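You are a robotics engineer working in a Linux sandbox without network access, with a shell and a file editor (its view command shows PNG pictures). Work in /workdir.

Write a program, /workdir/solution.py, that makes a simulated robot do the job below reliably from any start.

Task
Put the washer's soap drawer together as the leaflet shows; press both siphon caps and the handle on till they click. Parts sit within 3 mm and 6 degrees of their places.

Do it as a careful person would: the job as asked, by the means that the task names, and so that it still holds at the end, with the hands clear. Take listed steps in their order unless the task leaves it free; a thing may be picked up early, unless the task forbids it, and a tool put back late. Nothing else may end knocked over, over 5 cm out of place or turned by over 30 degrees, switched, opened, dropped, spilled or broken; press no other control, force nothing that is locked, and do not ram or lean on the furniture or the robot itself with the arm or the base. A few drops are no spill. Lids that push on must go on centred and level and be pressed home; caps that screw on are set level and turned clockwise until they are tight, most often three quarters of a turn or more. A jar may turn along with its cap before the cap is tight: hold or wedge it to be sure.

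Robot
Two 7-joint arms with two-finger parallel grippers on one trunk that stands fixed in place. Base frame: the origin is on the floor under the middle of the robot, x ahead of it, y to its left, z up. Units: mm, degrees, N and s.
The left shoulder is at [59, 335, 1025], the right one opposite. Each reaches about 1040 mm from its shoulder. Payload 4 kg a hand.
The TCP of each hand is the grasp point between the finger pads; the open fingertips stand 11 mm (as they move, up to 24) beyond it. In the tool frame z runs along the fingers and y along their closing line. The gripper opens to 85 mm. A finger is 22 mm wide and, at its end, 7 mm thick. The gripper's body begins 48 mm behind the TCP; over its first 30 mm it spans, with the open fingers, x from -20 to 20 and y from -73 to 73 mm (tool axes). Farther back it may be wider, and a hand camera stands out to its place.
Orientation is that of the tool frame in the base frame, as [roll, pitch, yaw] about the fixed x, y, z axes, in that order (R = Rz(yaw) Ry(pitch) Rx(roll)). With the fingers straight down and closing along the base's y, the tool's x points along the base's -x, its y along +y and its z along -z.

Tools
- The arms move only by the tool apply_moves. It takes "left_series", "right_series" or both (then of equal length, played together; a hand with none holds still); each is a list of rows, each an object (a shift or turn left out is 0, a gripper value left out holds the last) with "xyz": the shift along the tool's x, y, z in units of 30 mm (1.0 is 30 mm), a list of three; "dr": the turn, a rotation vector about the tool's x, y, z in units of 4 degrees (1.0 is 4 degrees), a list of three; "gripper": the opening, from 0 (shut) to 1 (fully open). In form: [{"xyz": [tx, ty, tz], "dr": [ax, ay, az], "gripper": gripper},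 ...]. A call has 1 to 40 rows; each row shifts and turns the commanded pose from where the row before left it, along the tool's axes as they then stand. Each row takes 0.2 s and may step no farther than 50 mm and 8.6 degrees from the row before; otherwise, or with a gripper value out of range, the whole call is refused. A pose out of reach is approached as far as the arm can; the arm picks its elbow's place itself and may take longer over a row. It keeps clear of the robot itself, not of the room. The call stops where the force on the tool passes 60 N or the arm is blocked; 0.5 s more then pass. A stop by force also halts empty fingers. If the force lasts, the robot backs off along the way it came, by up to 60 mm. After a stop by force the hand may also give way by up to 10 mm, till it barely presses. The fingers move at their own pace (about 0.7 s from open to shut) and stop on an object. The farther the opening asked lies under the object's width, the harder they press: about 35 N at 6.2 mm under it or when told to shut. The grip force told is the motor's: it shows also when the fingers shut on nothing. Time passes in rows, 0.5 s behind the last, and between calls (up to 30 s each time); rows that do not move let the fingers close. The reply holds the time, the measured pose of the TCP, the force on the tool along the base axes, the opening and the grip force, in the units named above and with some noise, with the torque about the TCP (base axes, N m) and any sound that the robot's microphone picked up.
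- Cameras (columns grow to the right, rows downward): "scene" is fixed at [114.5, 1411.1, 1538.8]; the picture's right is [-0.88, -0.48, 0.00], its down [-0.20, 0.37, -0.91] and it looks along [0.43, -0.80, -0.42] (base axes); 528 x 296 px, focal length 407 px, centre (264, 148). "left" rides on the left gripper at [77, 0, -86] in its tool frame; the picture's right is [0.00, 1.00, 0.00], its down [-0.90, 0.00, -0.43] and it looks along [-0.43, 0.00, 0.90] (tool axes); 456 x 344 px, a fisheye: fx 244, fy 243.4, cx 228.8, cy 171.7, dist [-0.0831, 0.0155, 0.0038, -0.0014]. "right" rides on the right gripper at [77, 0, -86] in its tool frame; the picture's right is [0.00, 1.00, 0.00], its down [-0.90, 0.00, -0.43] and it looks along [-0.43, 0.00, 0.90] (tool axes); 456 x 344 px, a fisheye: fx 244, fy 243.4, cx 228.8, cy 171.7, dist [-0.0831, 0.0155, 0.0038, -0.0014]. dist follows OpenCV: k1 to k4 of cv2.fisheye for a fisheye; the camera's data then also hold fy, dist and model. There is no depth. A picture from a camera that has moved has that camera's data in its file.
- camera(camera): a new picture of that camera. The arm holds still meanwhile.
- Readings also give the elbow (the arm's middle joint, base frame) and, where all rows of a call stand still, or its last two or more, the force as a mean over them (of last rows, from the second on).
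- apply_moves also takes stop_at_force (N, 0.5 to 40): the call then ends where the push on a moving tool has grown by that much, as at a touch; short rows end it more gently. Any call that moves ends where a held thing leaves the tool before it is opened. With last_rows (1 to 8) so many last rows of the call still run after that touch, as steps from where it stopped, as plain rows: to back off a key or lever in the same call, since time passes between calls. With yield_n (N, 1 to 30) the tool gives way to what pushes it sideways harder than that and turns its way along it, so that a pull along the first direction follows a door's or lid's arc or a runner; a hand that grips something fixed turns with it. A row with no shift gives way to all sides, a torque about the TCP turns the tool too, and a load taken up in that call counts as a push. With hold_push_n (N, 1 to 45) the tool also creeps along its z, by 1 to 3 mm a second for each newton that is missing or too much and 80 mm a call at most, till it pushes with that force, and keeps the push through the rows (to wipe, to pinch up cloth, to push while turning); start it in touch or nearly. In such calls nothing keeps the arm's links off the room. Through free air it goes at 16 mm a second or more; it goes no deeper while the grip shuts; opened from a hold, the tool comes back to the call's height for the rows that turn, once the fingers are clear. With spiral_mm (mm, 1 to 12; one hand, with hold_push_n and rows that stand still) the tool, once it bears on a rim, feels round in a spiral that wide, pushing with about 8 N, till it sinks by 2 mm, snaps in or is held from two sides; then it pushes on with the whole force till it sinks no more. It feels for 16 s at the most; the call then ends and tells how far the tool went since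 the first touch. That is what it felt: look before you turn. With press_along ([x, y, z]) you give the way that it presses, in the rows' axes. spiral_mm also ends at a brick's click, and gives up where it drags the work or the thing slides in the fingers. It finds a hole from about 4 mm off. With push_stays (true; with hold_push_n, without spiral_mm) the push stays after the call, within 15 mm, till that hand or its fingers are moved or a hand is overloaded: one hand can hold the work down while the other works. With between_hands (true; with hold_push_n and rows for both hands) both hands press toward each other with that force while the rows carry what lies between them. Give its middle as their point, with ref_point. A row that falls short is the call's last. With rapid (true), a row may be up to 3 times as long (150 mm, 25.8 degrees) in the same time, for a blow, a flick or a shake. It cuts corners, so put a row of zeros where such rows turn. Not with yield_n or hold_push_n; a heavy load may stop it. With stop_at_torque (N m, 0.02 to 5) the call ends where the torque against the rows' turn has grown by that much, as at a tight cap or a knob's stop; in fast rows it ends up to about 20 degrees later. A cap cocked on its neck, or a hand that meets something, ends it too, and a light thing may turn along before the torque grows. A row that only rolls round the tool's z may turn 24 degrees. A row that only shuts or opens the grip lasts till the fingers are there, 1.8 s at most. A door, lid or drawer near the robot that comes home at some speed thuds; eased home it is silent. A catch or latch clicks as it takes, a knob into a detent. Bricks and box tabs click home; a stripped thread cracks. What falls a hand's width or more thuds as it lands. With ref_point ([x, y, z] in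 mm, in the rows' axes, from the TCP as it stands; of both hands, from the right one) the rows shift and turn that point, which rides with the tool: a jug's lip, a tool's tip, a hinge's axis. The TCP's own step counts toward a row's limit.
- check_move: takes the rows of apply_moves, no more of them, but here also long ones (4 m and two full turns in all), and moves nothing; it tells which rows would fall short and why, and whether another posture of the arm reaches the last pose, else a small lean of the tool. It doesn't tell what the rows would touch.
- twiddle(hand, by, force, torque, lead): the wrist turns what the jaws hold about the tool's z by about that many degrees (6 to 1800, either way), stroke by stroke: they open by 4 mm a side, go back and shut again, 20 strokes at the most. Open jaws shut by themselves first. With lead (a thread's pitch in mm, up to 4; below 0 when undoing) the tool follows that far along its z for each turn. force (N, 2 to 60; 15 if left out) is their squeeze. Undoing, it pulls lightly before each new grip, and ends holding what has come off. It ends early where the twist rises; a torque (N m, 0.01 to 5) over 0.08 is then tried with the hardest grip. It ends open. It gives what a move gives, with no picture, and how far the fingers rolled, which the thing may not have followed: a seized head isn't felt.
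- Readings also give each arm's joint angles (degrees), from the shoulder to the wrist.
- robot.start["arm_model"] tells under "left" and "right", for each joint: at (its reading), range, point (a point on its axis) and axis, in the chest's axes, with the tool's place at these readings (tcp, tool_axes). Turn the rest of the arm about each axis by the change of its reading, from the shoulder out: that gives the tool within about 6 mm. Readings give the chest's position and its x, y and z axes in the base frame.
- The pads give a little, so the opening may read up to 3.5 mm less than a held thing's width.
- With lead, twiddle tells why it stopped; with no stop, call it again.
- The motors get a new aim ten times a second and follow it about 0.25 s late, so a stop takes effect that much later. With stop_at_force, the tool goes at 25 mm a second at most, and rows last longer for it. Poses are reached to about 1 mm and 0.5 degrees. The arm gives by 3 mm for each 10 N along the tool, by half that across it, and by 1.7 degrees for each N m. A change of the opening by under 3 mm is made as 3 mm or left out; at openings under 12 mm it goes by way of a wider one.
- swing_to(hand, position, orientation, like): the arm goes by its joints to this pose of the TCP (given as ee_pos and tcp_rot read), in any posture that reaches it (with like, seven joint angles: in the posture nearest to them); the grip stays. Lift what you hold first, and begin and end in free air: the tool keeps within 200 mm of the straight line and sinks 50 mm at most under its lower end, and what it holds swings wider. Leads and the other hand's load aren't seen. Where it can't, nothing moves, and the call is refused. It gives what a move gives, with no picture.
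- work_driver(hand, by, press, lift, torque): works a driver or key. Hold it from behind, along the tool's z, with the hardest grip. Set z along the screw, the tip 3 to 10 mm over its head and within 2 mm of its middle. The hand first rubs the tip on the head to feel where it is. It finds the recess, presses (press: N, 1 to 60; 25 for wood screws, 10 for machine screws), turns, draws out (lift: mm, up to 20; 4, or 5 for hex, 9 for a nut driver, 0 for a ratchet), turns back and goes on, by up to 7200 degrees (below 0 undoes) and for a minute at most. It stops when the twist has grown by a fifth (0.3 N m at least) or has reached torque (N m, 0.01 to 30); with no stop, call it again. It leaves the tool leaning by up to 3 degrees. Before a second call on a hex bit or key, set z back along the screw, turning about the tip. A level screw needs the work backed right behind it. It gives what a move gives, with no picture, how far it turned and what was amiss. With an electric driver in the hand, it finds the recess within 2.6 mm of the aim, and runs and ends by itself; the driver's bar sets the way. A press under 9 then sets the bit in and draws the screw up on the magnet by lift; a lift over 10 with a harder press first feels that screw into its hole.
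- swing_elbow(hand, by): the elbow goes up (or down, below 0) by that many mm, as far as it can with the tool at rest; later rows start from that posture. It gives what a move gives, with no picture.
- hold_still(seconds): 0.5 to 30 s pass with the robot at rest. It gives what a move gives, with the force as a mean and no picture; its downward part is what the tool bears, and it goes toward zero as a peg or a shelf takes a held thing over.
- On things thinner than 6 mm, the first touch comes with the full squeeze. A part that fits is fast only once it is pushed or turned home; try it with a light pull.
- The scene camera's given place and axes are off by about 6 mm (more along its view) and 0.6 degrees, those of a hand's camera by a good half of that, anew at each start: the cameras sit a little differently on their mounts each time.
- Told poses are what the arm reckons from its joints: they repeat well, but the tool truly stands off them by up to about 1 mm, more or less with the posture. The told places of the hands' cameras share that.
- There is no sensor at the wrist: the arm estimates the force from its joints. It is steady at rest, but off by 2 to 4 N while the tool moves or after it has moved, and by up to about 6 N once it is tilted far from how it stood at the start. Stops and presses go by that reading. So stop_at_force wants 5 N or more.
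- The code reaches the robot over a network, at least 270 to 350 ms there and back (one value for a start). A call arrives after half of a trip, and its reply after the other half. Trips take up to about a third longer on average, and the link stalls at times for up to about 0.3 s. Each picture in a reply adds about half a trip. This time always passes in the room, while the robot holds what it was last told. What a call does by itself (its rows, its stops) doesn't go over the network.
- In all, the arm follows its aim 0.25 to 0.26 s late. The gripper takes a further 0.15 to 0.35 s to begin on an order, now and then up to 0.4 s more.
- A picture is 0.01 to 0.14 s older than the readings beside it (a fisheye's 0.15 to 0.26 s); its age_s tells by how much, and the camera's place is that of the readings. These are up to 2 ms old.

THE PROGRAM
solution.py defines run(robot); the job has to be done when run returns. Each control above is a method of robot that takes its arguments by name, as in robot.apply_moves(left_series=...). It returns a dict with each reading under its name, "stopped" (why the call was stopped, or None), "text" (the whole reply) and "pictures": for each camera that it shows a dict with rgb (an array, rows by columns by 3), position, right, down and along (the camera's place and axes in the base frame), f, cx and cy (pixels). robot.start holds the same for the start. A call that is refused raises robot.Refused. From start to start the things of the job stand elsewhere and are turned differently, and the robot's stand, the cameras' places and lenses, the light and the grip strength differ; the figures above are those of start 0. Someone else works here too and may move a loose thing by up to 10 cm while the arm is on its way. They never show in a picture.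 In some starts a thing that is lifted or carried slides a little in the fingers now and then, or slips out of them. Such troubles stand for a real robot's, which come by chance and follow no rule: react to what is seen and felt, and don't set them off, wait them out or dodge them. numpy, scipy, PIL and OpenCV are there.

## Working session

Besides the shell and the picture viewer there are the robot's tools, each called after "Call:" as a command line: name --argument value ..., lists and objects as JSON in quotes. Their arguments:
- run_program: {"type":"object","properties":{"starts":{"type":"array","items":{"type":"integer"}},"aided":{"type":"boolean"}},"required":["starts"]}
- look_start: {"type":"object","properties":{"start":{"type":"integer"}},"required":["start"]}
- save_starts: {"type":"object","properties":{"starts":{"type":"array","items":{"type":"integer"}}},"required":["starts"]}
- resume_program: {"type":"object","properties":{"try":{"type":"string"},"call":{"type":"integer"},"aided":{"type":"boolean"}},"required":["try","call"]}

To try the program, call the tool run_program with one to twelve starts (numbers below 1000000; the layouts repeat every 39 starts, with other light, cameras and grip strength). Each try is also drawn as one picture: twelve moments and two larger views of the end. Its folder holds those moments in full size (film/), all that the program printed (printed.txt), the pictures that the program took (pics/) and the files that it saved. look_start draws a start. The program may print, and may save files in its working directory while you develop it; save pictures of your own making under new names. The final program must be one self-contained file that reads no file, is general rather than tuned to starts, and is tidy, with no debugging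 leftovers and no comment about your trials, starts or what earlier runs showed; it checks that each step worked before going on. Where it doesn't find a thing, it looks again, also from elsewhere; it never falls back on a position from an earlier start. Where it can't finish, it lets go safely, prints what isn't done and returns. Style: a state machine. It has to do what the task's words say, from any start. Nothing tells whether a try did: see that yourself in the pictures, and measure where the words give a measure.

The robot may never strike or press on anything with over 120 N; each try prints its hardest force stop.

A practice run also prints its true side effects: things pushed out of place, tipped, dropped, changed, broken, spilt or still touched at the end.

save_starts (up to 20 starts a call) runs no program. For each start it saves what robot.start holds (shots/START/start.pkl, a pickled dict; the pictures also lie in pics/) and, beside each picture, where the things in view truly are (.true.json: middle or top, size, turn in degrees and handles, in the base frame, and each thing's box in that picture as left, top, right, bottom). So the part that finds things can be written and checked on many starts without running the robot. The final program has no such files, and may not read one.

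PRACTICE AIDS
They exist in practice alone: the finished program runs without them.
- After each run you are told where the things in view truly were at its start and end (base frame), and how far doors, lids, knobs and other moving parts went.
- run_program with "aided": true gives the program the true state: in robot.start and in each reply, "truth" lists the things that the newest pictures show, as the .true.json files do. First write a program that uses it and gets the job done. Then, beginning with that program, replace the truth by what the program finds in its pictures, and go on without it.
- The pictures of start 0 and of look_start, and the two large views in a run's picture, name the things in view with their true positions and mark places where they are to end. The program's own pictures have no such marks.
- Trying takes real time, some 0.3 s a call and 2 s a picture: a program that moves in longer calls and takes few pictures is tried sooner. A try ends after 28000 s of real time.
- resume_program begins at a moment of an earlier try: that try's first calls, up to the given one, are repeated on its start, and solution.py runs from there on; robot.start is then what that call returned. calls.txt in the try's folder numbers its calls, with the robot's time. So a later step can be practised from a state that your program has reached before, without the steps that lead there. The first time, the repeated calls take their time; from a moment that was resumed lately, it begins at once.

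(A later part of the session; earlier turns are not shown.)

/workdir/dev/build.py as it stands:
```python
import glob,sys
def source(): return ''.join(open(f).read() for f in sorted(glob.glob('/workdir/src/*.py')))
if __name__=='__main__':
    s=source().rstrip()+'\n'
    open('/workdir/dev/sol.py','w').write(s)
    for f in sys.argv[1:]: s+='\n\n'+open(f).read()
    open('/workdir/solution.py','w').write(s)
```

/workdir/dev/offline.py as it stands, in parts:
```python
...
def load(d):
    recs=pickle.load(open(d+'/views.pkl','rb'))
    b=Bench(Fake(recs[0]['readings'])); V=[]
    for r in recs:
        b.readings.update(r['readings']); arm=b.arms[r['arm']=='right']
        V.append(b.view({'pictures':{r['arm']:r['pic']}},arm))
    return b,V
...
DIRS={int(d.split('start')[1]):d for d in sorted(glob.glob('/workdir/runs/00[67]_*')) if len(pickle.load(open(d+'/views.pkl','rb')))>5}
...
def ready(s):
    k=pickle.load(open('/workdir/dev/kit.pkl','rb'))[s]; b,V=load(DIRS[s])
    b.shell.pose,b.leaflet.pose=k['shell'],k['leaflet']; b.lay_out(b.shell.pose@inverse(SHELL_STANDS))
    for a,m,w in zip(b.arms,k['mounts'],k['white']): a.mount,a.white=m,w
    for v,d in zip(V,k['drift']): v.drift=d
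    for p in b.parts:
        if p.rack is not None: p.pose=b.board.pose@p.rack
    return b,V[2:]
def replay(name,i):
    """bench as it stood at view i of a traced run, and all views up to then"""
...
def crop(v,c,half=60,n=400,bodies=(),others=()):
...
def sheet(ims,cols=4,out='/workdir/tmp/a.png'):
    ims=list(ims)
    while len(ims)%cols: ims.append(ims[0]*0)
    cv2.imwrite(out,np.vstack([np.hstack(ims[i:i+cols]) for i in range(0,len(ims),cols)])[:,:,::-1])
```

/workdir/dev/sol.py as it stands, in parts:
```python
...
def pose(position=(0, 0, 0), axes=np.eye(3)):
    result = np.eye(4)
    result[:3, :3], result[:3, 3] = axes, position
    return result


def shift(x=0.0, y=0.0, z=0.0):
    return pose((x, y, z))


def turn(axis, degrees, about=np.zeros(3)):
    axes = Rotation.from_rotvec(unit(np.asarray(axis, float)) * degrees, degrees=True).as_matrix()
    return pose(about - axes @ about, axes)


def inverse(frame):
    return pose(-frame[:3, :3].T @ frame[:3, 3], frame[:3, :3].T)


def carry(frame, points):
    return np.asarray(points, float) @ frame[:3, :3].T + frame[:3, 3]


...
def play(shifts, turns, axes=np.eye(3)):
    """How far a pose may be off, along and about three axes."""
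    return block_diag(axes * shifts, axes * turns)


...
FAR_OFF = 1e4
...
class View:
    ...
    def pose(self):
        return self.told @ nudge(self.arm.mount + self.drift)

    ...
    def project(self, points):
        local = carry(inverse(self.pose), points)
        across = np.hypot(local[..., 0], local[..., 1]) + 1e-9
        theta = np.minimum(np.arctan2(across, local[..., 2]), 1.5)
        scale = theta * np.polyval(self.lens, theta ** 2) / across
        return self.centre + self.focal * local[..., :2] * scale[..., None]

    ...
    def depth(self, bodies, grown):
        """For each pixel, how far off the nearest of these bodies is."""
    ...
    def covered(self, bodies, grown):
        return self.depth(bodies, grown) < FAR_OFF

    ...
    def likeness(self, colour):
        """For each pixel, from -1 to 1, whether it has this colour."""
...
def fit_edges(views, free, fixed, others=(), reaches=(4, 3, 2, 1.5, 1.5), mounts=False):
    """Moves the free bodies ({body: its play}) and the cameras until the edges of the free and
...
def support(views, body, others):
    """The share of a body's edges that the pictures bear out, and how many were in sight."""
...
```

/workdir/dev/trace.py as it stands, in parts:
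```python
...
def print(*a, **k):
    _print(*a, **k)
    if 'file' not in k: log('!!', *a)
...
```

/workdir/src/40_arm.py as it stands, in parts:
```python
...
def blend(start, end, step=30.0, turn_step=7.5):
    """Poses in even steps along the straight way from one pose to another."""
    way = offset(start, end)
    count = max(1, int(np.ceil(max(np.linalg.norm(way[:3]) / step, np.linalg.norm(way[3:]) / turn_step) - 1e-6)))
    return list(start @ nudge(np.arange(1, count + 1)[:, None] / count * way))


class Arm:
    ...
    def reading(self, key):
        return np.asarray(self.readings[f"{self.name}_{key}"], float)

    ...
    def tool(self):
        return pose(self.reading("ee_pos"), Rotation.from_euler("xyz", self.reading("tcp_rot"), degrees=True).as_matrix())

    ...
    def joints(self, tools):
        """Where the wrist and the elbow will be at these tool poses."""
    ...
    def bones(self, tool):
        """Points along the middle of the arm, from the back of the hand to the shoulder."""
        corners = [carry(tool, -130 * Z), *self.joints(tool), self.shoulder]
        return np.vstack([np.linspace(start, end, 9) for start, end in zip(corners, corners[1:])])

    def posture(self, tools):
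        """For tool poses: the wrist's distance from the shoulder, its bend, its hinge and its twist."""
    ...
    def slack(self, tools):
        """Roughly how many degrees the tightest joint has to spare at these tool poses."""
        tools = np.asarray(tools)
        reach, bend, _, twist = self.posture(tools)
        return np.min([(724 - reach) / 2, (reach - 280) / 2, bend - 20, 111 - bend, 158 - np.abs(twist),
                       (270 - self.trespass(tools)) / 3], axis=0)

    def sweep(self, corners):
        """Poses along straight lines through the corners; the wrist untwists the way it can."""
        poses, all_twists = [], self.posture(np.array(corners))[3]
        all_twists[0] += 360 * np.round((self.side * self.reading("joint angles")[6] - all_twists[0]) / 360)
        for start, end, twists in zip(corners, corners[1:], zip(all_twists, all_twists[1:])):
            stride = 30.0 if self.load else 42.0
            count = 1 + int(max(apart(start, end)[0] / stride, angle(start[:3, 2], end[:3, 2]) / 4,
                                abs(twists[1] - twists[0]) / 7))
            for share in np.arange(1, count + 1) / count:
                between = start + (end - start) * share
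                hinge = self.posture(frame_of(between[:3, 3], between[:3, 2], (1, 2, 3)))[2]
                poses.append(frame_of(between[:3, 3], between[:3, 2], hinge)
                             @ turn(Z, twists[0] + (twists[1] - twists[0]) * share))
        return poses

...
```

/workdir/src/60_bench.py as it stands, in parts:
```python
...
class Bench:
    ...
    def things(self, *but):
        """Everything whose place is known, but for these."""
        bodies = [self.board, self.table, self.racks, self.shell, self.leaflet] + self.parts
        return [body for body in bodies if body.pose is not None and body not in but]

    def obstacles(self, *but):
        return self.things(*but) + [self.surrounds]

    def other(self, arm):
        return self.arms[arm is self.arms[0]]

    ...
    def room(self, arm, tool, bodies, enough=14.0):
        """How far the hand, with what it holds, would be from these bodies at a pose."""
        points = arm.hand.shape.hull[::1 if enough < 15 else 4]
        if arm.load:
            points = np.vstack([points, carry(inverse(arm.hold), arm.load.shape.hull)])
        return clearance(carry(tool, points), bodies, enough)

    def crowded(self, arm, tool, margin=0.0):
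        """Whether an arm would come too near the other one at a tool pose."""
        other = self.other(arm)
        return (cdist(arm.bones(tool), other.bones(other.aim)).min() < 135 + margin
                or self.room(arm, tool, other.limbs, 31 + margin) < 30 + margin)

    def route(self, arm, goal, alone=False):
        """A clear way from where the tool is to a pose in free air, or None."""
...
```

```bash
cd /workdir/dev; ./lg 014_start23 "== find " 190 | head -90
```

```text
== find [siphon cap] t=70 cpu=71 views=12 call=24
  spot siphon cap True [-78.1, -244.8, 11.1] [-0, 1, 0.01] [0.92] [-0.2, -1.1, -0.2] [12, 13]
  bore 12 0.0
  bore 13 1.0
  plan right shift w 22.0 tilts [40, 52] slack [11, 29] room [8, 8] to [-100, 300, 0]
== reach [siphon cap] t=120 cpu=79 views=14 call=29
!! reach: the siphon cap is not where it was
== find [siphon cap] t=136 cpu=79 views=15 call=34
  spot siphon cap False [-78.1, -244.8, 11.1]  [0] [-72.2, -3.1, -0.2] [15, 16]
== look_round [siphon cap] t=155 cpu=83 views=17 call=39
  spot siphon cap True [-6.5, -242, 11.3] [-0.23, 0.97, 0.01] [0, 0.89, 0.9, 0.8, 0.81, 0.81] [-0.5, -0.5, 0.1] [15, 16, 17, 18]
== find [siphon cap] t=176 cpu=96 views=20 call=45
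  spot siphon cap True [-6.1, -241.5, 10.8] [-0.24, 0.97, 0.02] [0.88] [-0.1, 0.1, -0.4] [20, 21]
  bore 20 0.0
  bore 21 1.0
  plan right shift w 22.0 tilts [12, 12] slack [39, 32] room [3.7, 8] to [-100, -231, 11]
== reach [siphon cap] t=198 cpu=128 views=22 call=49
  reach [0.88] [0, -0.3, 0.4, 0.3, -0.3, -0] [-0.3, -0.3, -0]
== find [siphon cap] t=267 cpu=129 views=23 call=66
  spot siphon cap True [-100.4, -250.8, 10.8] [0, 1, -0.01] [0.96] [-0.5, -1, -0.4] [23, 24]
  bore 23 0.0
  bore 24 1.0
  plan right shift w 22.0 tilts [45, 45] slack [20, 22] room [8, 8] to [-100, 300, 0]
== reach [siphon cap] t=275 cpu=138 views=25 call=70
  reach [0.9] [-0.2, -0.1, -0.4, 0.2, 0.3, -0] [-0.4, -0.6, -0.3]
== find [siphon cap] t=326 cpu=139 views=26 call=87
  spot siphon cap True [-99.4, 301.5, 18.9] [0, 0, -1] [0.95] [0.6, 0.2, -0.4] [26, 27]
  bore 26 1.0
  bore 27 1.0
  plan left final w 22.0 tilts [10, 10] slack [29, 32] room [8, 6.8] to [21, 30, 6]
== reach [siphon cap] t=341 cpu=144 views=28 call=92
  reach [0.91] [-0, 0, 0.1, 0.2, -0.1, -10.5] [0.5, 0.2, -0.3]
== aim [siphon cap] t=359 cpu=145 views=29 call=99
  gauge siphon cap 0.81 moved [0.3, -1.4, 0.4, -0.9, 0.1, -0] to place [0.2, -1.3, 38.2, -0.9, 0, -0.1] shell [-0.2, 0.1, -0.2, 0, -0, 0.1] [0.4, -0.5, 0.7] [29, 30]
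== fit [siphon cap] t=370 cpu=148 views=31 call=103
   call l 3  F [-0, 1, 1] open 21.6 42.1 [-0.7, -0.4, 31.4, -0.1, 0, -0.1] 
   call l 12 s12 F [1, -1, 1] open 21.6 42.2 [-0.2, -0.6, 16.2, -0.1, 0, -0.1] 
   call l 8 s14 F [0, -1, 4] open 21.6 41.5 [0.4, 0, 2.6, -0.2, -0.1, -0.1] 
== press [siphon cap] t=378 cpu=148 views=31 call=106
   call l 3  F [-0, -1, 10] open 21.6 41.6 [0.6, -0.3, 2.5, -0.2, -0.2, -0.1] 
   call l 3  F [-1, -0, 14] open 21.6 42.2 [0.6, -0.4, 2.4, -0.2, -0.2, -0.1] 
   call l 3  F [-2, 0, 18] open 21.6 41.6 [0.3, -0.8, 1.1, -0.3, -0.1, -0.1] heard: snap
== check [siphon cap] t=391 cpu=148 views=31 call=114
  gauge siphon cap 0.85 moved [-0.1, -0.2, 1.3, -0.3, 0.2, -4.5] to place [-0.1, -0.2, 1.3, -0.3, 0.2, -4.5] shell [0, -0, -0.1, -0, -0, 0] [0.4, -0.7, 0.6] [31, 32]
== find [siphon cap] t=391 cpu=149 views=33 call=116
  spot siphon cap True [-42.6, -169.3, 11] [0.11, 0.99, -0.01] [0.94] [0.5, -0.7, -0.2] [33, 34]
  bore 33 0.0
  bore 34 1.0
  plan right shift w 22.0 tilts [33, 32] slack [23, 44] room [8, 8] to [-90, -266, 11]
== reach [siphon cap] t=409 cpu=174 views=35 call=121
  reach [0.92] [-0.1, -0.1, 0.2, -0, 0.2, -0] [0.6, -0.8, -0.1]
   call r 38  F [2, -1, -4] open 0.0 30.7  stopped in row 25 (right hand): the held thing left the tool; the commanded pose is now the measured one
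!! set_down: the siphon cap left the fingers
== find [siphon cap] t=456 cpu=175 views=36 call=131
  spot siphon cap False [-104.3, -223.4, 16]  [0] [-16.4, -5.7, 4.7] [36, 37]
== look_round [siphon cap] t=463 cpu=178 views=38 call=135
  spot siphon cap True [-88, -218.2, 10.9] [-0, 1, -0.01] [0, 0.93, 0.93, 0.93, 0.74, 0.76] [-0, -0.4, -0.4] [36, 37, 38, 39]
  bore 36 0.0
  bore 37 0.0
  bore 38 1.0
  bore 39 0.0
  bore 40 0.0
  plan left shift w 22.0 tilts [37, 52] slack [22, 26] room [8, 8] to [-100, 300, 0]
== reach [siphon cap] t=488 cpu=190 views=41 call=142
   short left [4.1, 0.1] goal [475, -167, 818] [0.6, -0.06, -0.8] model [537, 43, -111] q [58, 50, -12, 88, 69, 43, -112] elbow [236, 60, 1295]
  reach [0.94] [-0, 0.1, 0.1, 0.1, 0.2, -0] [-0.2, -0.4, -0.4]
== find [siphon cap] t=547 cpu=191 views=42 call=160
!! find: there is no place to look from
== find [siphon cap] t=553 cpu=198 views=43 call=162
!! find: there is no place to look from
== find [siphon cap] t=553 cpu=202 views=43 call=162
!! find: there is no place to look from
== find [siphon cap] t=553 cpu=207 views=43 call=162
!! find: there is no place to look from
== find [siphon cap] t=553 cpu=212 views=43 call=162
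!! find: there is no place to look from
== find [siphon cap] t=553 cpu=217 views=43 call=162
!! find: there is no place to look from
== find [siphon cap] t=553 cpu=221 views=43 call=162
!! find: there is no place to look from
== find [siphon cap] t=553 cpu=226 views=43 call=162
!! find: there is no place to look from
== find [siphon cap] t=553 cpu=231 views=43 call=162
!! find: there is no place to look from
== finish [siphon cap] t=553 cpu=235 views=43 call=162
!! finish: the left hand cannot get out of the way
== finish [siphon cap] t=553 cpu=235 views=43 call=162
!! finish: the left hand cannot get out of the way
== finish [siphon cap] t=553 cpu=236 views=43 call=162
!! finish: the left hand cannot get out of the way
```

View /workdir/start0/pics/000_scene.png

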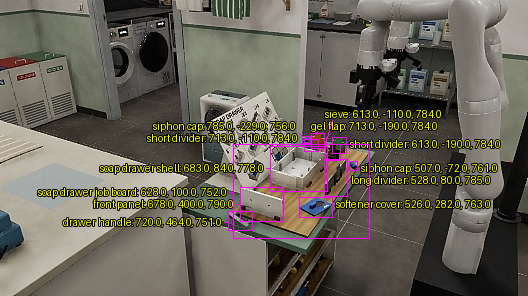

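```bash
cd /workdir/dev; export OMP_NUM_THREADS=1 OPENBLAS_NUM_THREADS=1; cat > t_route.py <<'E'
from offline import *
import sys
run=sys.argv[1]
d=glob.glob(f'/workdir/runs/*{run}')[0]; n=len(pickle.load(open(d+'/views.pkl','rb')))
b,V=replay(run,n-1)
for a in b.arms:
    print(a.name,a.tool[:3,3].round(),a.tool[:3,2].round(2),'q',a.reading('joint angles'),'elbow',a.reading('elbow'),'model',[np.round(x) for i,x in enumerate(a.posture(a.tool)) if i!=2],a.joints(a.tool)[1].round(),'slack',a.slack([a.tool]),'room',b.room(a,a.tool,b.obstacles()),b.crowded(a,a.tool,-15), cdist(a.bones(a.tool),b.other(a).bones(b.other(a).tool)).min())
for arm in b.arms:
    goal = shift(380, 560 * arm.side, b.board.pose[2, 3] + 290) @ turn(Z, 150 * arm.side) @ turn(Y, 180)
    start,bodies=arm.aim,b.obstacles()
    print(arm.name,'goal slack',arm.slack([goal]),b.room(arm,goal,bodies),[np.round(x) for i,x in enumerate(arm.posture(goal)) if i!=2])
    for rise, aside in itertools.product((0, 30, 65, 110, 170), (0 * X, -0.8 * X, 1.5 * arm.side * Y)):
            level = max(start[2, 3], goal[2, 3]) + rise
            raised = [pose(aside * rise + (level - end[2, 3]) * Z) @ end for end in (start, goal)]
            for corners in ([start, goal], [start] + raised + [goal])[rise > 0:]:
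                poses = arm.sweep(corners)
                print(rise,aside,len(corners),arm.slack(poses).min().round(),min(b.room(arm,t,bodies) for t in poses),sum(b.crowded(arm,t,-15) for t in poses))
E
python3 t_route.py 014_start23 | head -24; python3 t_route.py 014_start8 | head -24
```

```text
left [456. 328. 848.] [ 0.1   0.18 -0.98] q [ 31.1  27.5  29.9 118.8 175.3 -31.8 149.3] elbow [ 232.1  233.1 1396.1] model [np.float64(391.0), np.float64(38.0), np.float64(-69.0)] [ 250.  349. 1400.] slack [17.72482802] room 14.0 False 670.0
right [ 380. -560. 1039.] [-0.  0. -1.] q [-46.4  13.3 -13.2  93.1   3.1  74.1  62.6] elbow [ 122.  -403.1 1435.1] model [np.float64(508.0), np.float64(74.0), np.float64(-57.0)] [ 112. -421. 1434.] slack [36.73768358] room 14.0 False 670.0
left goal slack [36.71694087] 14.0 [np.float64(508.0), np.float64(74.0), np.float64(57.0)]
0 [0. 0. 0.] 2 -21.0 14.0 0
0 [0. 0. 0.] 4 -21.0 14.0 0
0 [-0.8 -0.  -0. ] 2 -21.0 14.0 0
0 [-0.8 -0.  -0. ] 4 -21.0 14.0 0
0 [0.  1.5 0. ] 2 -21.0 14.0 0
0 [0.  1.5 0. ] 4 -21.0 14.0 0
30 [0. 0. 0.] 4 -21.0 14.0 0
30 [-0.8 -0.  -0. ] 4 -21.0 14.0 0
30 [0.  1.5 0. ] 4 -21.0 14.0 0
65 [0. 0. 0.] 4 -22.0 14.0 0
65 [-0.8 -0.  -0. ] 4 -21.0 14.0 0
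65 [0.  1.5 0. ] 4 -22.0 14.0 0
110 [0. 0. 0.] 4 -21.0 14.0 0
110 [-0.8 -0.  -0. ] 4 -21.0 14.0 0
110 [0.  1.5 0. ] 4 -22.0 14.0 0
170 [0. 0. 0.] 4 -21.0 14.0 0
170 [-0.8 -0.  -0. ] 4 -21.0 14.0 0
170 [0.  1.5 0. ] 4 -22.0 14.0 0
right goal slack [36.71694087] 14.0 [np.float64(508.0), np.float64(74.0), np.float64(-57.0)]
0 [0. 0. 0.] 2 37.0 14.0 0
0 [0. 0. 0.] 4 37.0 14.0 0
left [714. 113. 875.] [-0.01 -0.83 -0.56] q [  12.5   69.8   43.6   55.   -92.9   97.3 -133.9] elbow [ 449.1  251.  1166. ] model [np.float64(658.0), np.float64(73.0), np.float64(-142.0)] [ 440.  380. 1198.] slack [15.84597835] room 14.0 False 200.3543802010609
right [646.  50. 875.] [ 0.18 -0.01 -0.98] q [ 48.   58.7  35.4  48.8 -25.6  70.5 -22.8] elbow [ 307.1  -66.1 1240.1] model [np.float64(677.0), np.float64(70.0), np.float64(42.0)] [ 358. -144. 1251.] slack [23.42045948] room 14.0 False 200.3543802010609
left goal slack [36.75050752] 14.0 [np.float64(508.0), np.float64(74.0), np.float64(57.0)]
0 [0. 0. 0.] 2 23.0 14.0 3
0 [0. 0. 0.] 4 -0.0 14.0 5
0 [-0.8 -0.  -0. ] 2 23.0 14.0 3
0 [-0.8 -0.  -0. ] 4 -0.0 14.0 5
0 [0.  1.5 0. ] 2 23.0 14.0 3
0 [0.  1.5 0. ] 4 -0.0 14.0 5
30 [0. 0. 0.] 4 -4.0 14.0 4
30 [-0.8 -0.  -0. ] 4 -0.0 14.0 4
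30 [0.  1.5 0. ] 4 -3.0 14.0 1
65 [0. 0. 0.] 4 -9.0 14.0 4
65 [-0.8 -0.  -0. ] 4 -1.0 14.0 8
65 [0.  1.5 0. ] 4 -7.0 14.0 0
110 [0. 0. 0.] 4 -17.0 14.0 4
110 [-0.8 -0.  -0. ] 4 -3.0 14.0 9
110 [0.  1.5 0. ] 4 -19.0 14.0 0
170 [0. 0. 0.] 4 -14.0 14.0 13
170 [-0.8 -0.  -0. ] 4 -7.0 14.0 7
170 [0.  1.5 0. ] 4 -39.0 14.0 0
right goal slack [36.75050752] 14.0 [np.float64(508.0), np.float64(74.0), np.float64(-57.0)]
0 [0. 0. 0.] 2 37.0 14.0 0
0 [0. 0. 0.] 4 -4.0 14.0 0
```

```bash
cd /workdir/dev; python3 -c "
import pickle
s=pickle.load(open('/workdir/shots/0/start.pkl','rb'))
for a in ('left','right'):
    m=s['arm_model'][a]
    print(m if not isinstance(m,dict) else {k:(v if k!='joints' else None) for k,v in m.items()})
    for j in m['joints']: print(j)
"; ./lg 014_start16 "== find .long" 170 | grep -v "^   call" | head -80
```

```text
{'at': [-10.0, 13.79, -40.82, 83.75, 9.0, 85.75, 149.29], 'range': [[-175.0, 175.0], [-126.0, 126.0], [-175.0, 175.0], [2.0, 145.0], [-175.0, 175.0], [-117.0, 117.0], [-175.0, 175.0]], 'point': [[60.0, 330.0, -128.4], [59.1, 335.3, 0.0], [107.4, 350.3, 204.3], [153.6, 353.5, 409.6], [329.2, 242.1, 395.3], [420.0, 188.0, 387.5], [420.0, 187.9, 220.0]], 'axis': [[0.0, 0.0, -1.0], [-0.1736, 0.9848, 0.0], [0.2348, 0.0414, 0.9712], [0.4939, 0.8555, -0.1558], [0.8578, -0.5086, -0.0735], [0.51, 0.8602, 0.0002], [0.0005, -0.0001, -1.0]], 'slides': [False, False, False, False, False, False, False], 'tcp': [420.1, 187.9, 78.0], 'tool_axes': [[-1.0, -0.0007, -0.0005], [-0.0007, 1.0, -0.0001], [0.0005, -0.0001, -1.0]]}
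== find [long divider] t=507 cpu=156 views=40 call=167
  spot long divider True [-99.8, -20.1, 35.4] [-0, -0.01, -1] [0.82] [0, -0, 0.3] [40]
  plan right final w 4 tilts [10, 10] slack [23, 34] room [8, 8] to [55, -20, 4]
== reach [long divider] t=520 cpu=159 views=41 call=170
  reach [0.85] [0.2, -0.1, -0.2, -0.6, -0.1, -0.2] [-0.2, 0.2, 0.1]
== aim [long divider] t=546 cpu=160 views=42 call=179
  gauge long divider 0.78 moved [-0.7, -0.3, -2, -0.3, 0.5, -0.3] to place [1.6, -0, 67, 0, -1.8, -0.5] shell [0.1, -0.2, 0.6, 0.1, -0, -0.1] [0.2, 0.7, -1.5] [42, 43]
== fit [long divider] t=556 cpu=162 views=44 call=183
== check [long divider] t=578 cpu=162 views=44 call=191
  gauge long divider 0.84 moved [-0.1, -0.4, -0.5, -0.4, 0.1, -0.1] to place [-0.1, -0.5, -0.4, -0.4, 0.1, -0.1] shell [-0.1, -0, -0.1, 0, 0, 0] [-0.5, 0.3, -0.3] [44, 45
== find [short divider] t=578 cpu=162 views=46 call=193
  spot short divider True [85.1, -209.5, 34.9] [0, -0.02, -1] [1] [-0.1, 0.5, 0.9] [46]
  plan right final w 4 tilts [1, 0] slack [43, 25] room [8, 8] to [21, 0, 4]
== reach [short divider] t=589 cpu=164 views=47 call=196
  reach [0.96] [-0.1, -0.5, -0.1, -0.7, 0, -0.3] [-0.2, 0.4, 0.8]
== aim [short divider] t=607 cpu=165 views=48 call=204
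  gauge short divider 0.86 moved [0.1, -0.2, 0.1, -0.1, -0.4, 0.8] to place [1.7, -0.5, 69.3, -0.3, -8.2, 0.9] shell [-0.1, 0.1, -0.4, -0, 0, -0] [-0.9, 0.1, 0.8] [48, 49
== fit [short divider] t=615 cpu=166 views=50 call=208
== check [short divider] t=636 cpu=166 views=50 call=216
  gauge short divider 0.74 moved [1.5, -0.5, -0.4, -0, -1.3, -0.4] to place [1.5, -0.4, -0.4, 0, -1.3, -0.4] shell [-0, -0.1, 0, -0, -0, 0] [-0.4, 0.2, -0.6] [50, 51]
== find [short divider] t=636 cpu=167 views=52 call=218
  spot short divider True [-15.5, -290.1, 34.4] [0, 0.02, -1] [0.97] [-0.8, -0.1, 0.4] [52]
  plan right final w 4 tilts [1, 0] slack [30, 44] room [8, 8] to [21, -69, 4]
== reach [short divider] t=647 cpu=169 views=53 call=221
  reach [0.92] [-0, 0.4, -0.3, 0.5, -0.1, 0.2] [-0.9, 0.1, 0.1]
== aim [short divider] t=664 cpu=170 views=54 call=229
  gauge short divider 0.87 moved [1.3, -0.5, 0.1, 0, -0.3, 0.8] to place [4.7, 0.5, 69.4, -0, -8.4, 0.7] shell [-0.4, -0.4, 0.2, 0, -0, -0] [-0.7, -0.1, 0.2] [54, 55]
== fit [short divider] t=676 cpu=171 views=56 call=233
   short right [6.7, 0.7] goal [598, -19, 829] [-0.01, -0, -1] model [637, 66, 37] q [32, 53, 4, 62, -4, 65, -28] elbow [349, -158, 1278]
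!! fit: the short divider does not go in
== aim [short divider] t=694 cpu=172 views=56 call=238
  gauge short divider 0.84 moved [-0.4, 0.4, -5.7, 0.6, 0.8, -0.3] to place [3.2, 0.1, 64.1, 1.2, -7, -0.1] shell [-0.2, 0.4, -0.2, 0, 0, -0.3] [-0.8, -0.6, 0.8] [56, 57]
== fit [short divider] t=712 cpu=173 views=58 call=244
== check [short divider] t=734 cpu=173 views=58 call=252
  gauge short divider 0.79 moved [1.4, 0.3, -3.1, 1, -0.6, -0] to place [1.4, 0.3, -3, 1, -0.6, -0] shell [-0, 0, 0, 0, -0, -0] [-0.1, 0.5, -3.3] [58, 59]
!! check: the short divider is not seen in its place
== find [short divider] t=734 cpu=174 views=60 call=254
  spot short divider False [21.1, -69.5, 34.7]  [0.45] [-0.1, 0.5, -3.3] [60]
== look_round [short divider] t=745 cpu=176 views=61 call=257
  spot short divider True [22, -69, 37.4] [-0, -0, -1] [0.72] [0.7, 1, -0.7] [60, 61, 62, 63]
== find [sieve] t=773 cpu=181 views=64 call=264
  spot sieve True [-15.6, -210.1, 33.9] [0, 0.01, -1] [0.75] [-0.8, -0.1, -0.1] [64]
  plan right final w 4 tilts [10, 10] slack [18, 35] room [8, 8] to [88, -105, 4]
== reach [sieve] t=784 cpu=183 views=65 call=267
  reach [0.74] [0.1, -0.1, -0, -0, -0, 0] [-0.7, -0.2, -0.1]
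== aim [sieve] t=802 cpu=183 views=66 call=275
  gauge sieve 0.72 moved [-0.4, 0.6, 0.2, 1.3, -0, 0.1] to place [-2.7, 0.1, 70.6, 1.6, 8, -0] shell [-0.2, -0.2, -0.8, -0, 0, 0.2] [-0.2, -0.5, 0.2] [66, 67]
== fit [sieve] t=810 cpu=184 views=68 call=279
== check [sieve] t=831 cpu=184 views=68 call=286
  gauge sieve 0.76 moved [0.5, -0.5, 0.6, -0.1, -0.1, -0.3] to place [0.4, -0.5, 0.3, -0, -0.1, -0.3] shell [0.1, 0, 0.2, -0, -0, 0] [0.1, 0, 0.3] [68, 69]
== find [gel flap] t=831 cpu=185 views=70 call=288
  spot gel flap False [85.1, -289.4, 33.8]  [0] [-30.2, 3.6, 21.8] [70]
== look_round [gel flap] t=841 cpu=187 views=71 call=291
  spot gel flap False None  [0]  [70, 71, 72, 73]
== search [gel flap] t=862 cpu=201 views=74 call=297
  spot front panel True [49.9, 300.7, 40.4] [0, 0, -1] [0.87] [-0.3, 0.7, 0.3] [74, 75, 76, 77]
  spot softener cover True [-91.1, 291.3, 12.4] [-0.01, 0.02, -1] [0.88] [-0.3, -0.6, -0.7] [74, 75, 76, 77]
  spot handle True [-53.6, 173.7, 7.9] [0.01, -1, -0.01] [0.76] [0.2, -0.3, -0.2] [74, 75, 76, 77]
  spot gel flap False None  []  [74, 75, 76, 77]
!! take_stock: the gel flap is nowhere to be seen
== search [gel flap] t=934 cpu=233 views=84 call=318
  spot front panel True [50, 300.3, 40.2] [0, -0, -1] [0.89] [-0.2, 0.3, 0.1] [84, 85, 86, 87]
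  spot softener cover True [-91.2, 291.3, 12.4] [-0.01, 0.02, -1] [0.89] [-0.4, -0.7, -0.8] [84, 85, 86, 87]
  spot handle True [-53.3, 172.5, 7.9] [0, -1, -0] [0.73] [0.5, -1.4, -0.2] [84, 85, 86, 87]
  spot gel flap False None  []  [84, 85, 86, 87]
!! take_stock: the gel flap is nowhere to be seen
== search [gel flap] t=1034 cpu=266 views=94 call=341
  spot front panel True [50.3, 300.1, 40.5] [0, 0, -1] [0.9] [0.1, 0.1, 0.4] [94, 95, 96, 97]
  spot softener cover True [-91.1, 292, 12.6] [-0.01, 0.02, -1] [0.89] [-0.3, 0.1, -0.6] [94, 95, 96, 97]
  spot handle True [-53.1, 172.7, 7.9] [-0.01, -1, 0] [0.8] [0.7, -1.2, -0.2] [94, 95, 96, 97]
  spot gel flap False None  []  [94, 95, 96, 97]
!! take_stock: the gel flap is nowhere to be seen
== search [gel flap] t=1125 cpu=293 views=104 call=363
  spot front panel True [50, 300.4, 40.4] [0, -0.01, -1] [0.93] [-0.2, 0.5, 0.3] [104, 105, 106, 107]
  spot softener cover True [-91.1, 292.1, 12.5] [-0.02, 0.02, -1] [0.94] [-0.3, 0.1, -0.6] [104, 105, 106, 107]
  spot handle True [-53.5, 173.6, 8] [0, -1, 0.02] [0.8] [0.3, -0.4, -0.1] [104, 105, 106, 107]
  spot gel flap False None  []  [104, 105, 106, 107]
!! take_stock: the gel flap is nowhere to be seen
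== search [gel flap] t=1219 cpu=320 views=114 call=386
  spot front panel True [50.2, 300.4, 40.1] [0, 0, -1] [0.9] [0, 0.5, -0] [114, 115, 116, 117]Traceback (most recent call last):
  File "<string>", line 7, in <module>
    for j in m['joints']: print(j)
             ~^^^^^^^^^^
KeyError: 'joints'
```

View /workdir/runs/014_start16/film.png

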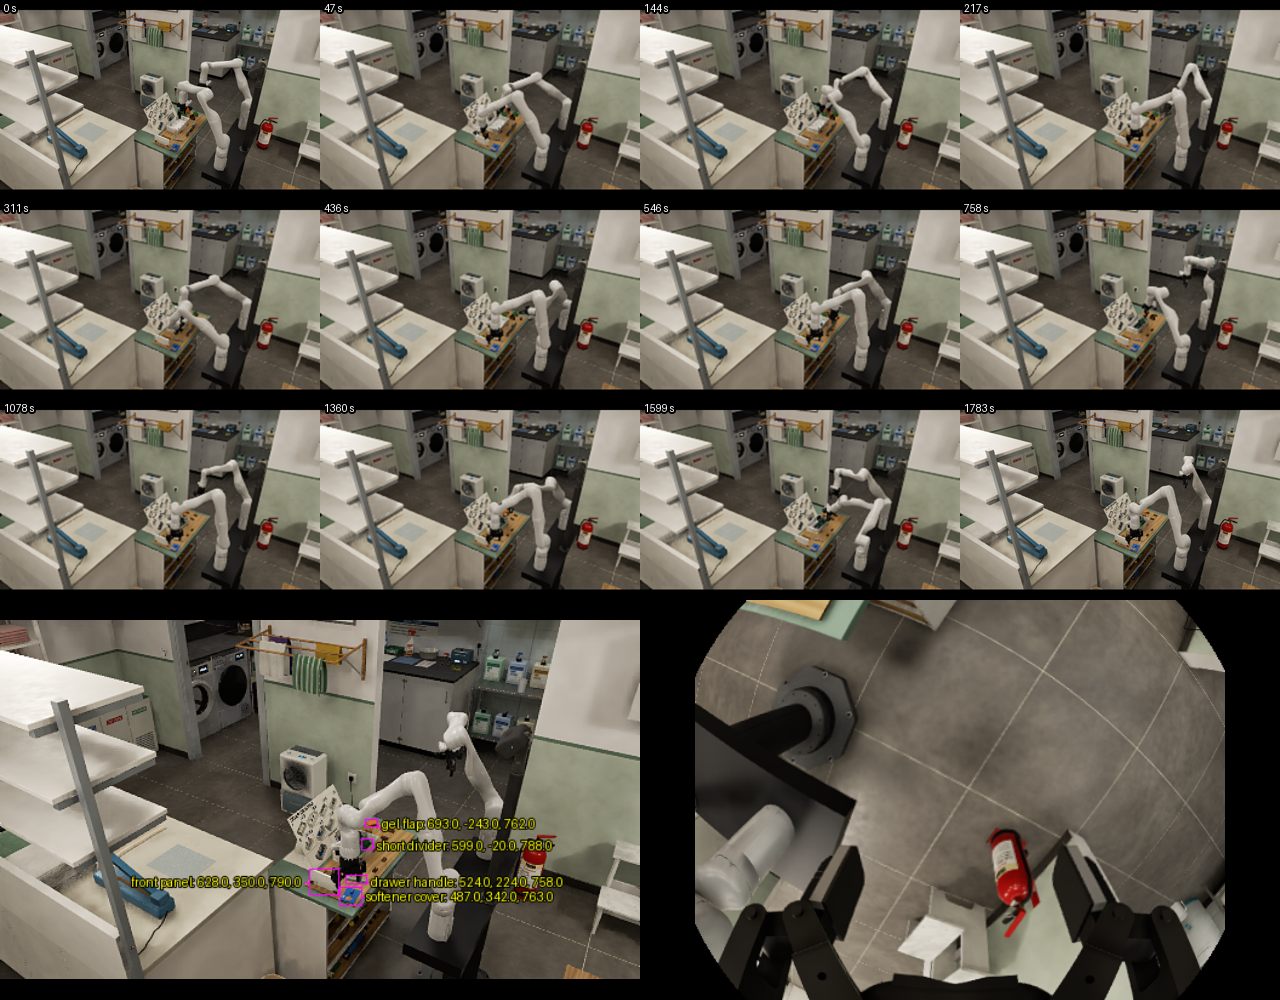

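```bash
cd /workdir/dev; export OMP_NUM_THREADS=1 OPENBLAS_NUM_THREADS=1; cat > t1.py <<'E'
from offline import *
recs=pickle.load(open('/workdir/runs/014_start16/views.pkl','rb'))
last=None
for i,r in enumerate(recs[:75]):
    T=[t for t in r['readings'].get('truth') or [] if 'flap' in t['name']]
    if T and T[0]['centre']!=last: print(i,r['arm'],r['readings']['time_s'],T[0]['centre'],T[0].get('size'),T[0].get('yaw')); last=T[0]['centre']
b,V=replay('014_start16',73)
c=np.array([693,-243,762.])
ims=[crop(V[i],c,70,300) for i in (70,71,72,73)]
ims+=[np.repeat(((V[i].likeness('orange')+1)*127).astype(np.uint8)[...,None],3,2)[22:322,78:378] for i in (70,71,72,73)]
sheet(ims)
for i in (70,71,72,73):
    p=V[i].project(c[None]+[0,0,2])[0].astype(int); print(V[i].rgb[p[1],p[0]],V[i].arm.white)
E
python3 t1.py; ./lg 014_start16 "== find " 170 | grep -v "^   call" | head -42
```

```text
0 left 0.0 [663.0, -240.0, 784.0] [4.0, 63.0, 68.0] -90.0
14 right 149.3 [693.0, -243.0, 762.0] [4.0, 63.0, 68.0] 0.0
[195. 126.  55.] [219.73206 211.45988 194.80026]
[220. 145.  50.] [219.73206 211.45988 194.80026]
[213. 143.  52.] [219.73206 211.45988 194.80026]
[209. 143.  78.] [219.73206 211.45988 194.80026]
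== find [siphon cap] t=70 cpu=59 views=12 call=24
  spot siphon cap True [81.5, -247.6, 11.1] [-0.23, 0.97, -0.02] [0.84] [-0.7, 0.4, 0.1] [12, 13]
  bore 12 0.0
  bore 13 1.0
  plan right shift w 22.0 tilts [12, 12] slack [16, 32] room [5.6, 8] to [-100, -231, 11]
== reach [siphon cap] t=111 cpu=103 views=14 call=28
  reach [0.84] [0.6, -0.2, 0, -0, 0, -0] [-2.1, -0.3, 0.2]
== find [siphon cap] t=186 cpu=105 views=15 call=44
  spot siphon cap True [-101.5, -249.4, 10.8] [-0, 1, -0.01] [0.78] [-0.7, -0.4, -0.2] [15, 16]
  bore 15 0.0
  bore 16 1.0
  plan right shift w 22.0 tilts [52, 38] slack [27, 21] room [8, 8] to [-100, -200, -0]
== reach [siphon cap] t=194 cpu=115 views=17 call=48
  reach [0.79] [-0.2, -0.1, -0.6, 0.2, 0.4, -0] [-0.6, 0.2, -0.1]
== find [siphon cap] t=247 cpu=117 views=18 call=64
  spot siphon cap True [-98.7, -200, 18.9] [-0.01, 0.01, -1] [0.79] [0.1, 0, -0.2] [18, 19]
  bore 18 1.0
  bore 19 1.0
  plan right final w 22.0 tilts [9, 10] slack [27, 36] room [8, 6.8] to [21, 30, 6]
== reach [siphon cap] t=255 cpu=122 views=20 call=68
  reach [0.79] [-0.1, -0, 0, -0.1, 0.2, 12.6] [0, 0, -0.2]
== aim [siphon cap] t=275 cpu=123 views=21 call=75
  gauge siphon cap 0.71 moved [-0.4, 0.3, -0.5, 0.7, 1.3, 0] to place [-0.4, -0.5, 37.2, 0.5, 1.1, -0.1] shell [-0.3, -0, -0.4, -0, -0, -0] [-0.5, -0.6, -0.2] [21, 22]
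== fit [siphon cap] t=285 cpu=126 views=23 call=79
== press [siphon cap] t=294 cpu=126 views=23 call=82
== check [siphon cap] t=313 cpu=126 views=23 call=94
  gauge siphon cap 0.72 moved [-0.3, -0.4, 0.2, -0, 0.5, 7.5] to place [-0.5, -0.5, -0.1, -0, 0.5, 7.5] shell [0.1, 0.1, 0.3, -0, 0, -0] [-0.4, -0, -0.5] [23, 24]
== find [siphon cap] t=313 cpu=127 views=25 call=96
  spot siphon cap True [115.8, -369.1, 0.9] [0, 1, 0.01] [0.71] [-1.4, 1, -0.1] [25, 26]
  bore 25 0.0
  bore 26 -0.24
  bore 25 0.0
  bore 26 0.24
  bore 27 0.97
  bore 28 1.0
  plan right shift w 22.0 tilts [1, 0] slack [40, 23] room [8, 8] to [-42, -159, 11]
== reach [siphon cap] t=340 cpu=137 views=29 call=105
  reach [0.88] [-0.4, -0.5, 0.7, -0.9, 0.5, -0] [-0.8, 0.8, 0.1]
== find [siphon cap] t=380 cpu=139 views=30 call=119
  spot siphon cap True [-57.8, -149.7, 11.1] [0, 1, -0.02] [0.86] [-1, 0.3, 0] [30, 31]
  bore 30 0.0
  bore 31 1.0
```

View /workdir/tmp/a.png

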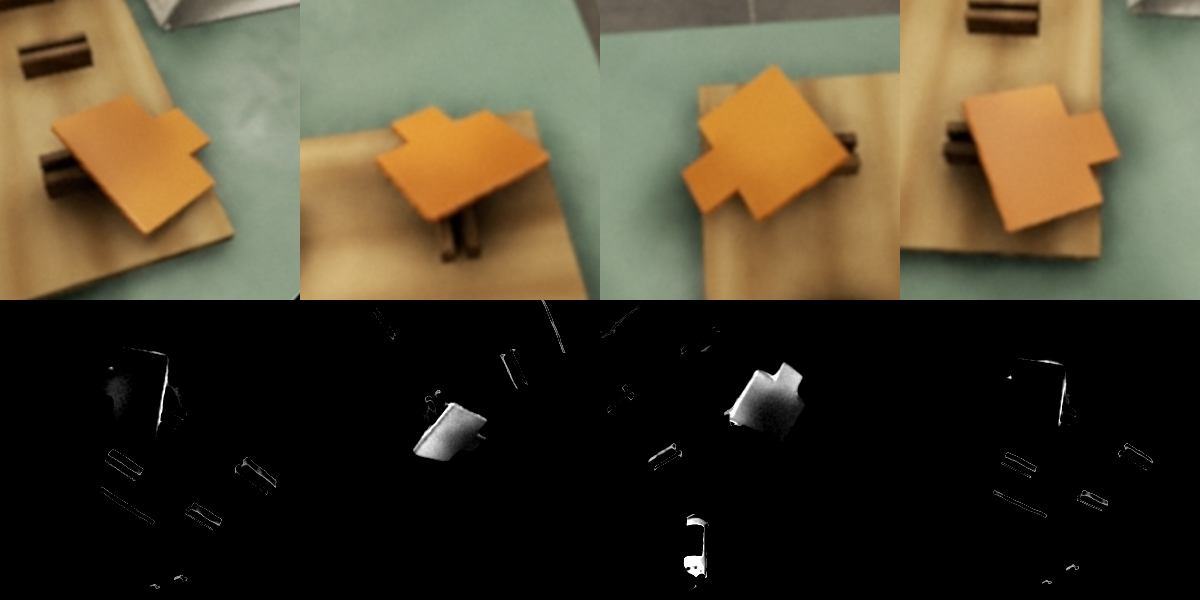

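```bash
cd /workdir/dev; export OMP_NUM_THREADS=1 OPENBLAS_NUM_THREADS=1; cat > t1.py <<'E'
from offline import *
b,V=replay('014_start16',14); goal=b.arms[1].tool; hand=b.arms[1].opening
b,V=replay('014_start16',13); arm=b.arms[1]; b.readings['right_opening']=hand
flap=b.parts[6]; print(carry(inverse(b.board.pose),flap.middle))
poses=b.route(arm,goal,True)
inv=inverse(b.board.pose)
for p,q in zip([arm.aim]+poses,poses):
    print(carry(inv,q[:3,3]).round(),q[:3,2].round(2),[round(b.room(arm,t,[flap],14),1) for t in blend(p,q,8,1.5)])
E
python3 t1.py | tail -8
```

```text
[  67. -267.   69.] [ 0.11  0.31 -0.94] [np.float64(-1.8), np.float64(-1.3), np.float64(-1.7)]
[  67. -265.   69.] [ 0.12  0.28 -0.95] [np.float64(-1.5), np.float64(-0.7), np.float64(0.2)]
[  68. -263.   69.] [ 0.13  0.25 -0.96] [np.float64(0.8), np.float64(1.2), np.float64(2.1)]
[  68. -260.   69.] [ 0.14  0.22 -0.96] [np.float64(3.0), np.float64(4.0), np.float64(5.0)]
[  68. -258.   69.] [ 0.15  0.19 -0.97] [np.float64(6.1), np.float64(7.1), np.float64(8.2)]
[  69. -256.   68.] [ 0.16  0.17 -0.97] [np.float64(9.2), np.float64(10.3), np.float64(11.4)]
[  69. -253.   68.] [ 0.17  0.14 -0.98] [np.float64(12.5), np.float64(13.6), 14]
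[  70. -251.   68.] [ 0.18  0.11 -0.98] [14, 14, 14]
```

```bash
cd /workdir/dev; export OMP_NUM_THREADS=1 OPENBLAS_NUM_THREADS=1; cat >> t1.py <<'E'
for t in (arm.aim,goal): print([(getattr(o,'name',o.colour),round(b.room(arm,t,[o]),1)) for o in b.obstacles() if b.room(arm,t,[o])<14])
print(len(poses), [ (getattr(o,'name',o.colour), carry(inv,o.middle).round()) for o in b.parts if o.pose is not None])
E
python3 t1.py | tail -3
```

```text
[('gel flap', np.float64(-1.1))]
[]
18 [('siphon cap', array([  82., -248.,   11.])), ('siphon cap', array([ 116., -369.,    1.])), ('long divider', array([-100.,  -20.,   35.])), ('short divider', array([  85., -211.,   34.])), ('short divider', array([ -15., -290.,   34.])), ('sieve', array([ -15., -211.,   34.])), ('gel flap', array([  85., -289.,   34.])), ('softener cover', array([-91., 292.,  12.])), ('front panel', array([ 50., 300.,  40.])), ('handle', array([-53., 173.,   8.]))]
```

```bash
cd /workdir/dev; export OMP_NUM_THREADS=1 OPENBLAS_NUM_THREADS=1; cat > t1.py <<'E'
from offline import *
O,W=[],[]
def gather(b,views,flap,tag):
    for v in views:
        rgb=cv2.GaussianBlur(v.rgb,(0,0),0.6)/v.arm.white
        others=[t for t in b.things(flap,b.board,b.table)]
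        d=v.depth([flap],-1.5); o=v.depth(others,4)
        m=(d<o)&(d<400)&~v.blind
        m=cv2.erode(m.astype(np.uint8),np.ones((3,3)))>0
        if m.sum()>50: O.append((tag,rgb[m][::5]))
        m=(v.depth([b.board],-3)<450)&(o>=FAR_OFF)&~v.covered([flap],5)&~v.blind&(v.likeness('wood')>0)
        if m.sum()>50: W.append((tag,rgb[m][::40]))
for s in DIRS:
    b,V=ready(s); gather(b,V[:5],b.parts[6],s)
b,V=replay('014_start16',73); f=b.parts[6]
f.pose=pose([693,-243,762.])@turn(Y,15)@turn(Z,-90)@turn(X,-90)@pose(-f.shape.middle)
fit_edges(V[70:74],{f:play(5,8)},[],[],reaches=(10,8,6,4,3,2)); print(support(V[70:74],f,[]))
gather(b,V[70:74],f,'lying')
pickle.dump((O,W),open('/workdir/tmp/col.pkl','wb'))
def feats(x):
    l=x.mean(1); r,g,bb=(x/(3*l[:,None]+.06)).T
    return np.array([x[:,0]-x[:,1],r-g,r-bb,l]).T
for tag in list(DIRS)+['lying']:
    o=np.vstack([x for t,x in O if t==tag]); w=np.vstack([x for t,x in W if t==tag])
    print(tag,'orange',np.percentile(feats(o),10,axis=0).round(2),np.percentile(feats(o),50,axis=0).round(2),'wood',np.percentile(feats(w),50,axis=0).round(2),np.percentile(feats(w),99,axis=0).round(2))
im=np.full((600,1200,3),255,np.uint8)
for L,col in ((W,(60,60,60)),(O,(255,0,0))):
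    for t,x in L:
        F=feats(x)[::3]
        c=(0,0,255) if t=='lying' and L is O else col
        for a,bq,cq,l in F: im[int(np.clip(599-bq*1500,0,599)),int(np.clip(l*600,0,599))]=c; im[int(np.clip(599-cq*800,0,599)),600+int(np.clip(l*600,0,599))]=c
cv2.imwrite('/workdir/tmp/a.png',im[:,:,::-1])
E
python3 t1.py
```

```text
(np.float64(0.8415213946117274), 631)
0 orange [0.28 0.25 0.45 0.26] [0.36 0.3  0.53 0.38] wood [0.14 0.08 0.19 0.64] [0.17 0.12 0.27 0.83]
1 orange [0.32 0.21 0.42 0.35] [0.36 0.26 0.48 0.45] wood [0.11 0.05 0.16 0.72] [0.16 0.11 0.24 0.9 ]
10 orange [0.28 0.23 0.42 0.3 ] [0.35 0.28 0.49 0.41] wood [0.12 0.06 0.16 0.69] [0.16 0.11 0.24 0.84]
12 orange [0.33 0.23 0.44 0.36] [0.37 0.29 0.51 0.41] wood [0.14 0.07 0.18 0.66] [0.17 0.12 0.25 0.91]
13 orange [0.28 0.26 0.47 0.27] [0.35 0.3  0.52 0.39] wood [0.14 0.08 0.19 0.59] [0.18 0.12 0.25 0.77]
17 orange [0.3  0.29 0.51 0.29] [0.34 0.31 0.54 0.35] wood [0.14 0.08 0.19 0.6 ] [0.18 0.13 0.27 0.83]
2 orange [0.28 0.24 0.44 0.29] [0.32 0.3  0.52 0.37] wood [0.13 0.06 0.17 0.68] [0.17 0.13 0.26 0.85]
22 orange [0.28 0.28 0.5  0.26] [0.35 0.31 0.54 0.37] wood [0.15 0.08 0.2  0.62] [0.18 0.12 0.27 0.81]
25 orange [0.32 0.28 0.5  0.31] [0.36 0.3  0.53 0.38] wood [0.13 0.07 0.18 0.64] [0.17 0.13 0.27 0.85]
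28 orange [0.28 0.26 0.47 0.28] [0.35 0.3  0.53 0.37] wood [0.13 0.07 0.18 0.65] [0.16 0.11 0.25 0.86]
6 orange [0.28 0.26 0.47 0.27] [0.35 0.3  0.53 0.38] wood [0.14 0.08 0.19 0.62] [0.17 0.12 0.26 0.82]
lying orange [0.26 0.12 0.25 0.57] [0.28 0.14 0.32 0.64] wood [0.14 0.07 0.19 0.63] [0.17 0.13 0.27 0.79]
```

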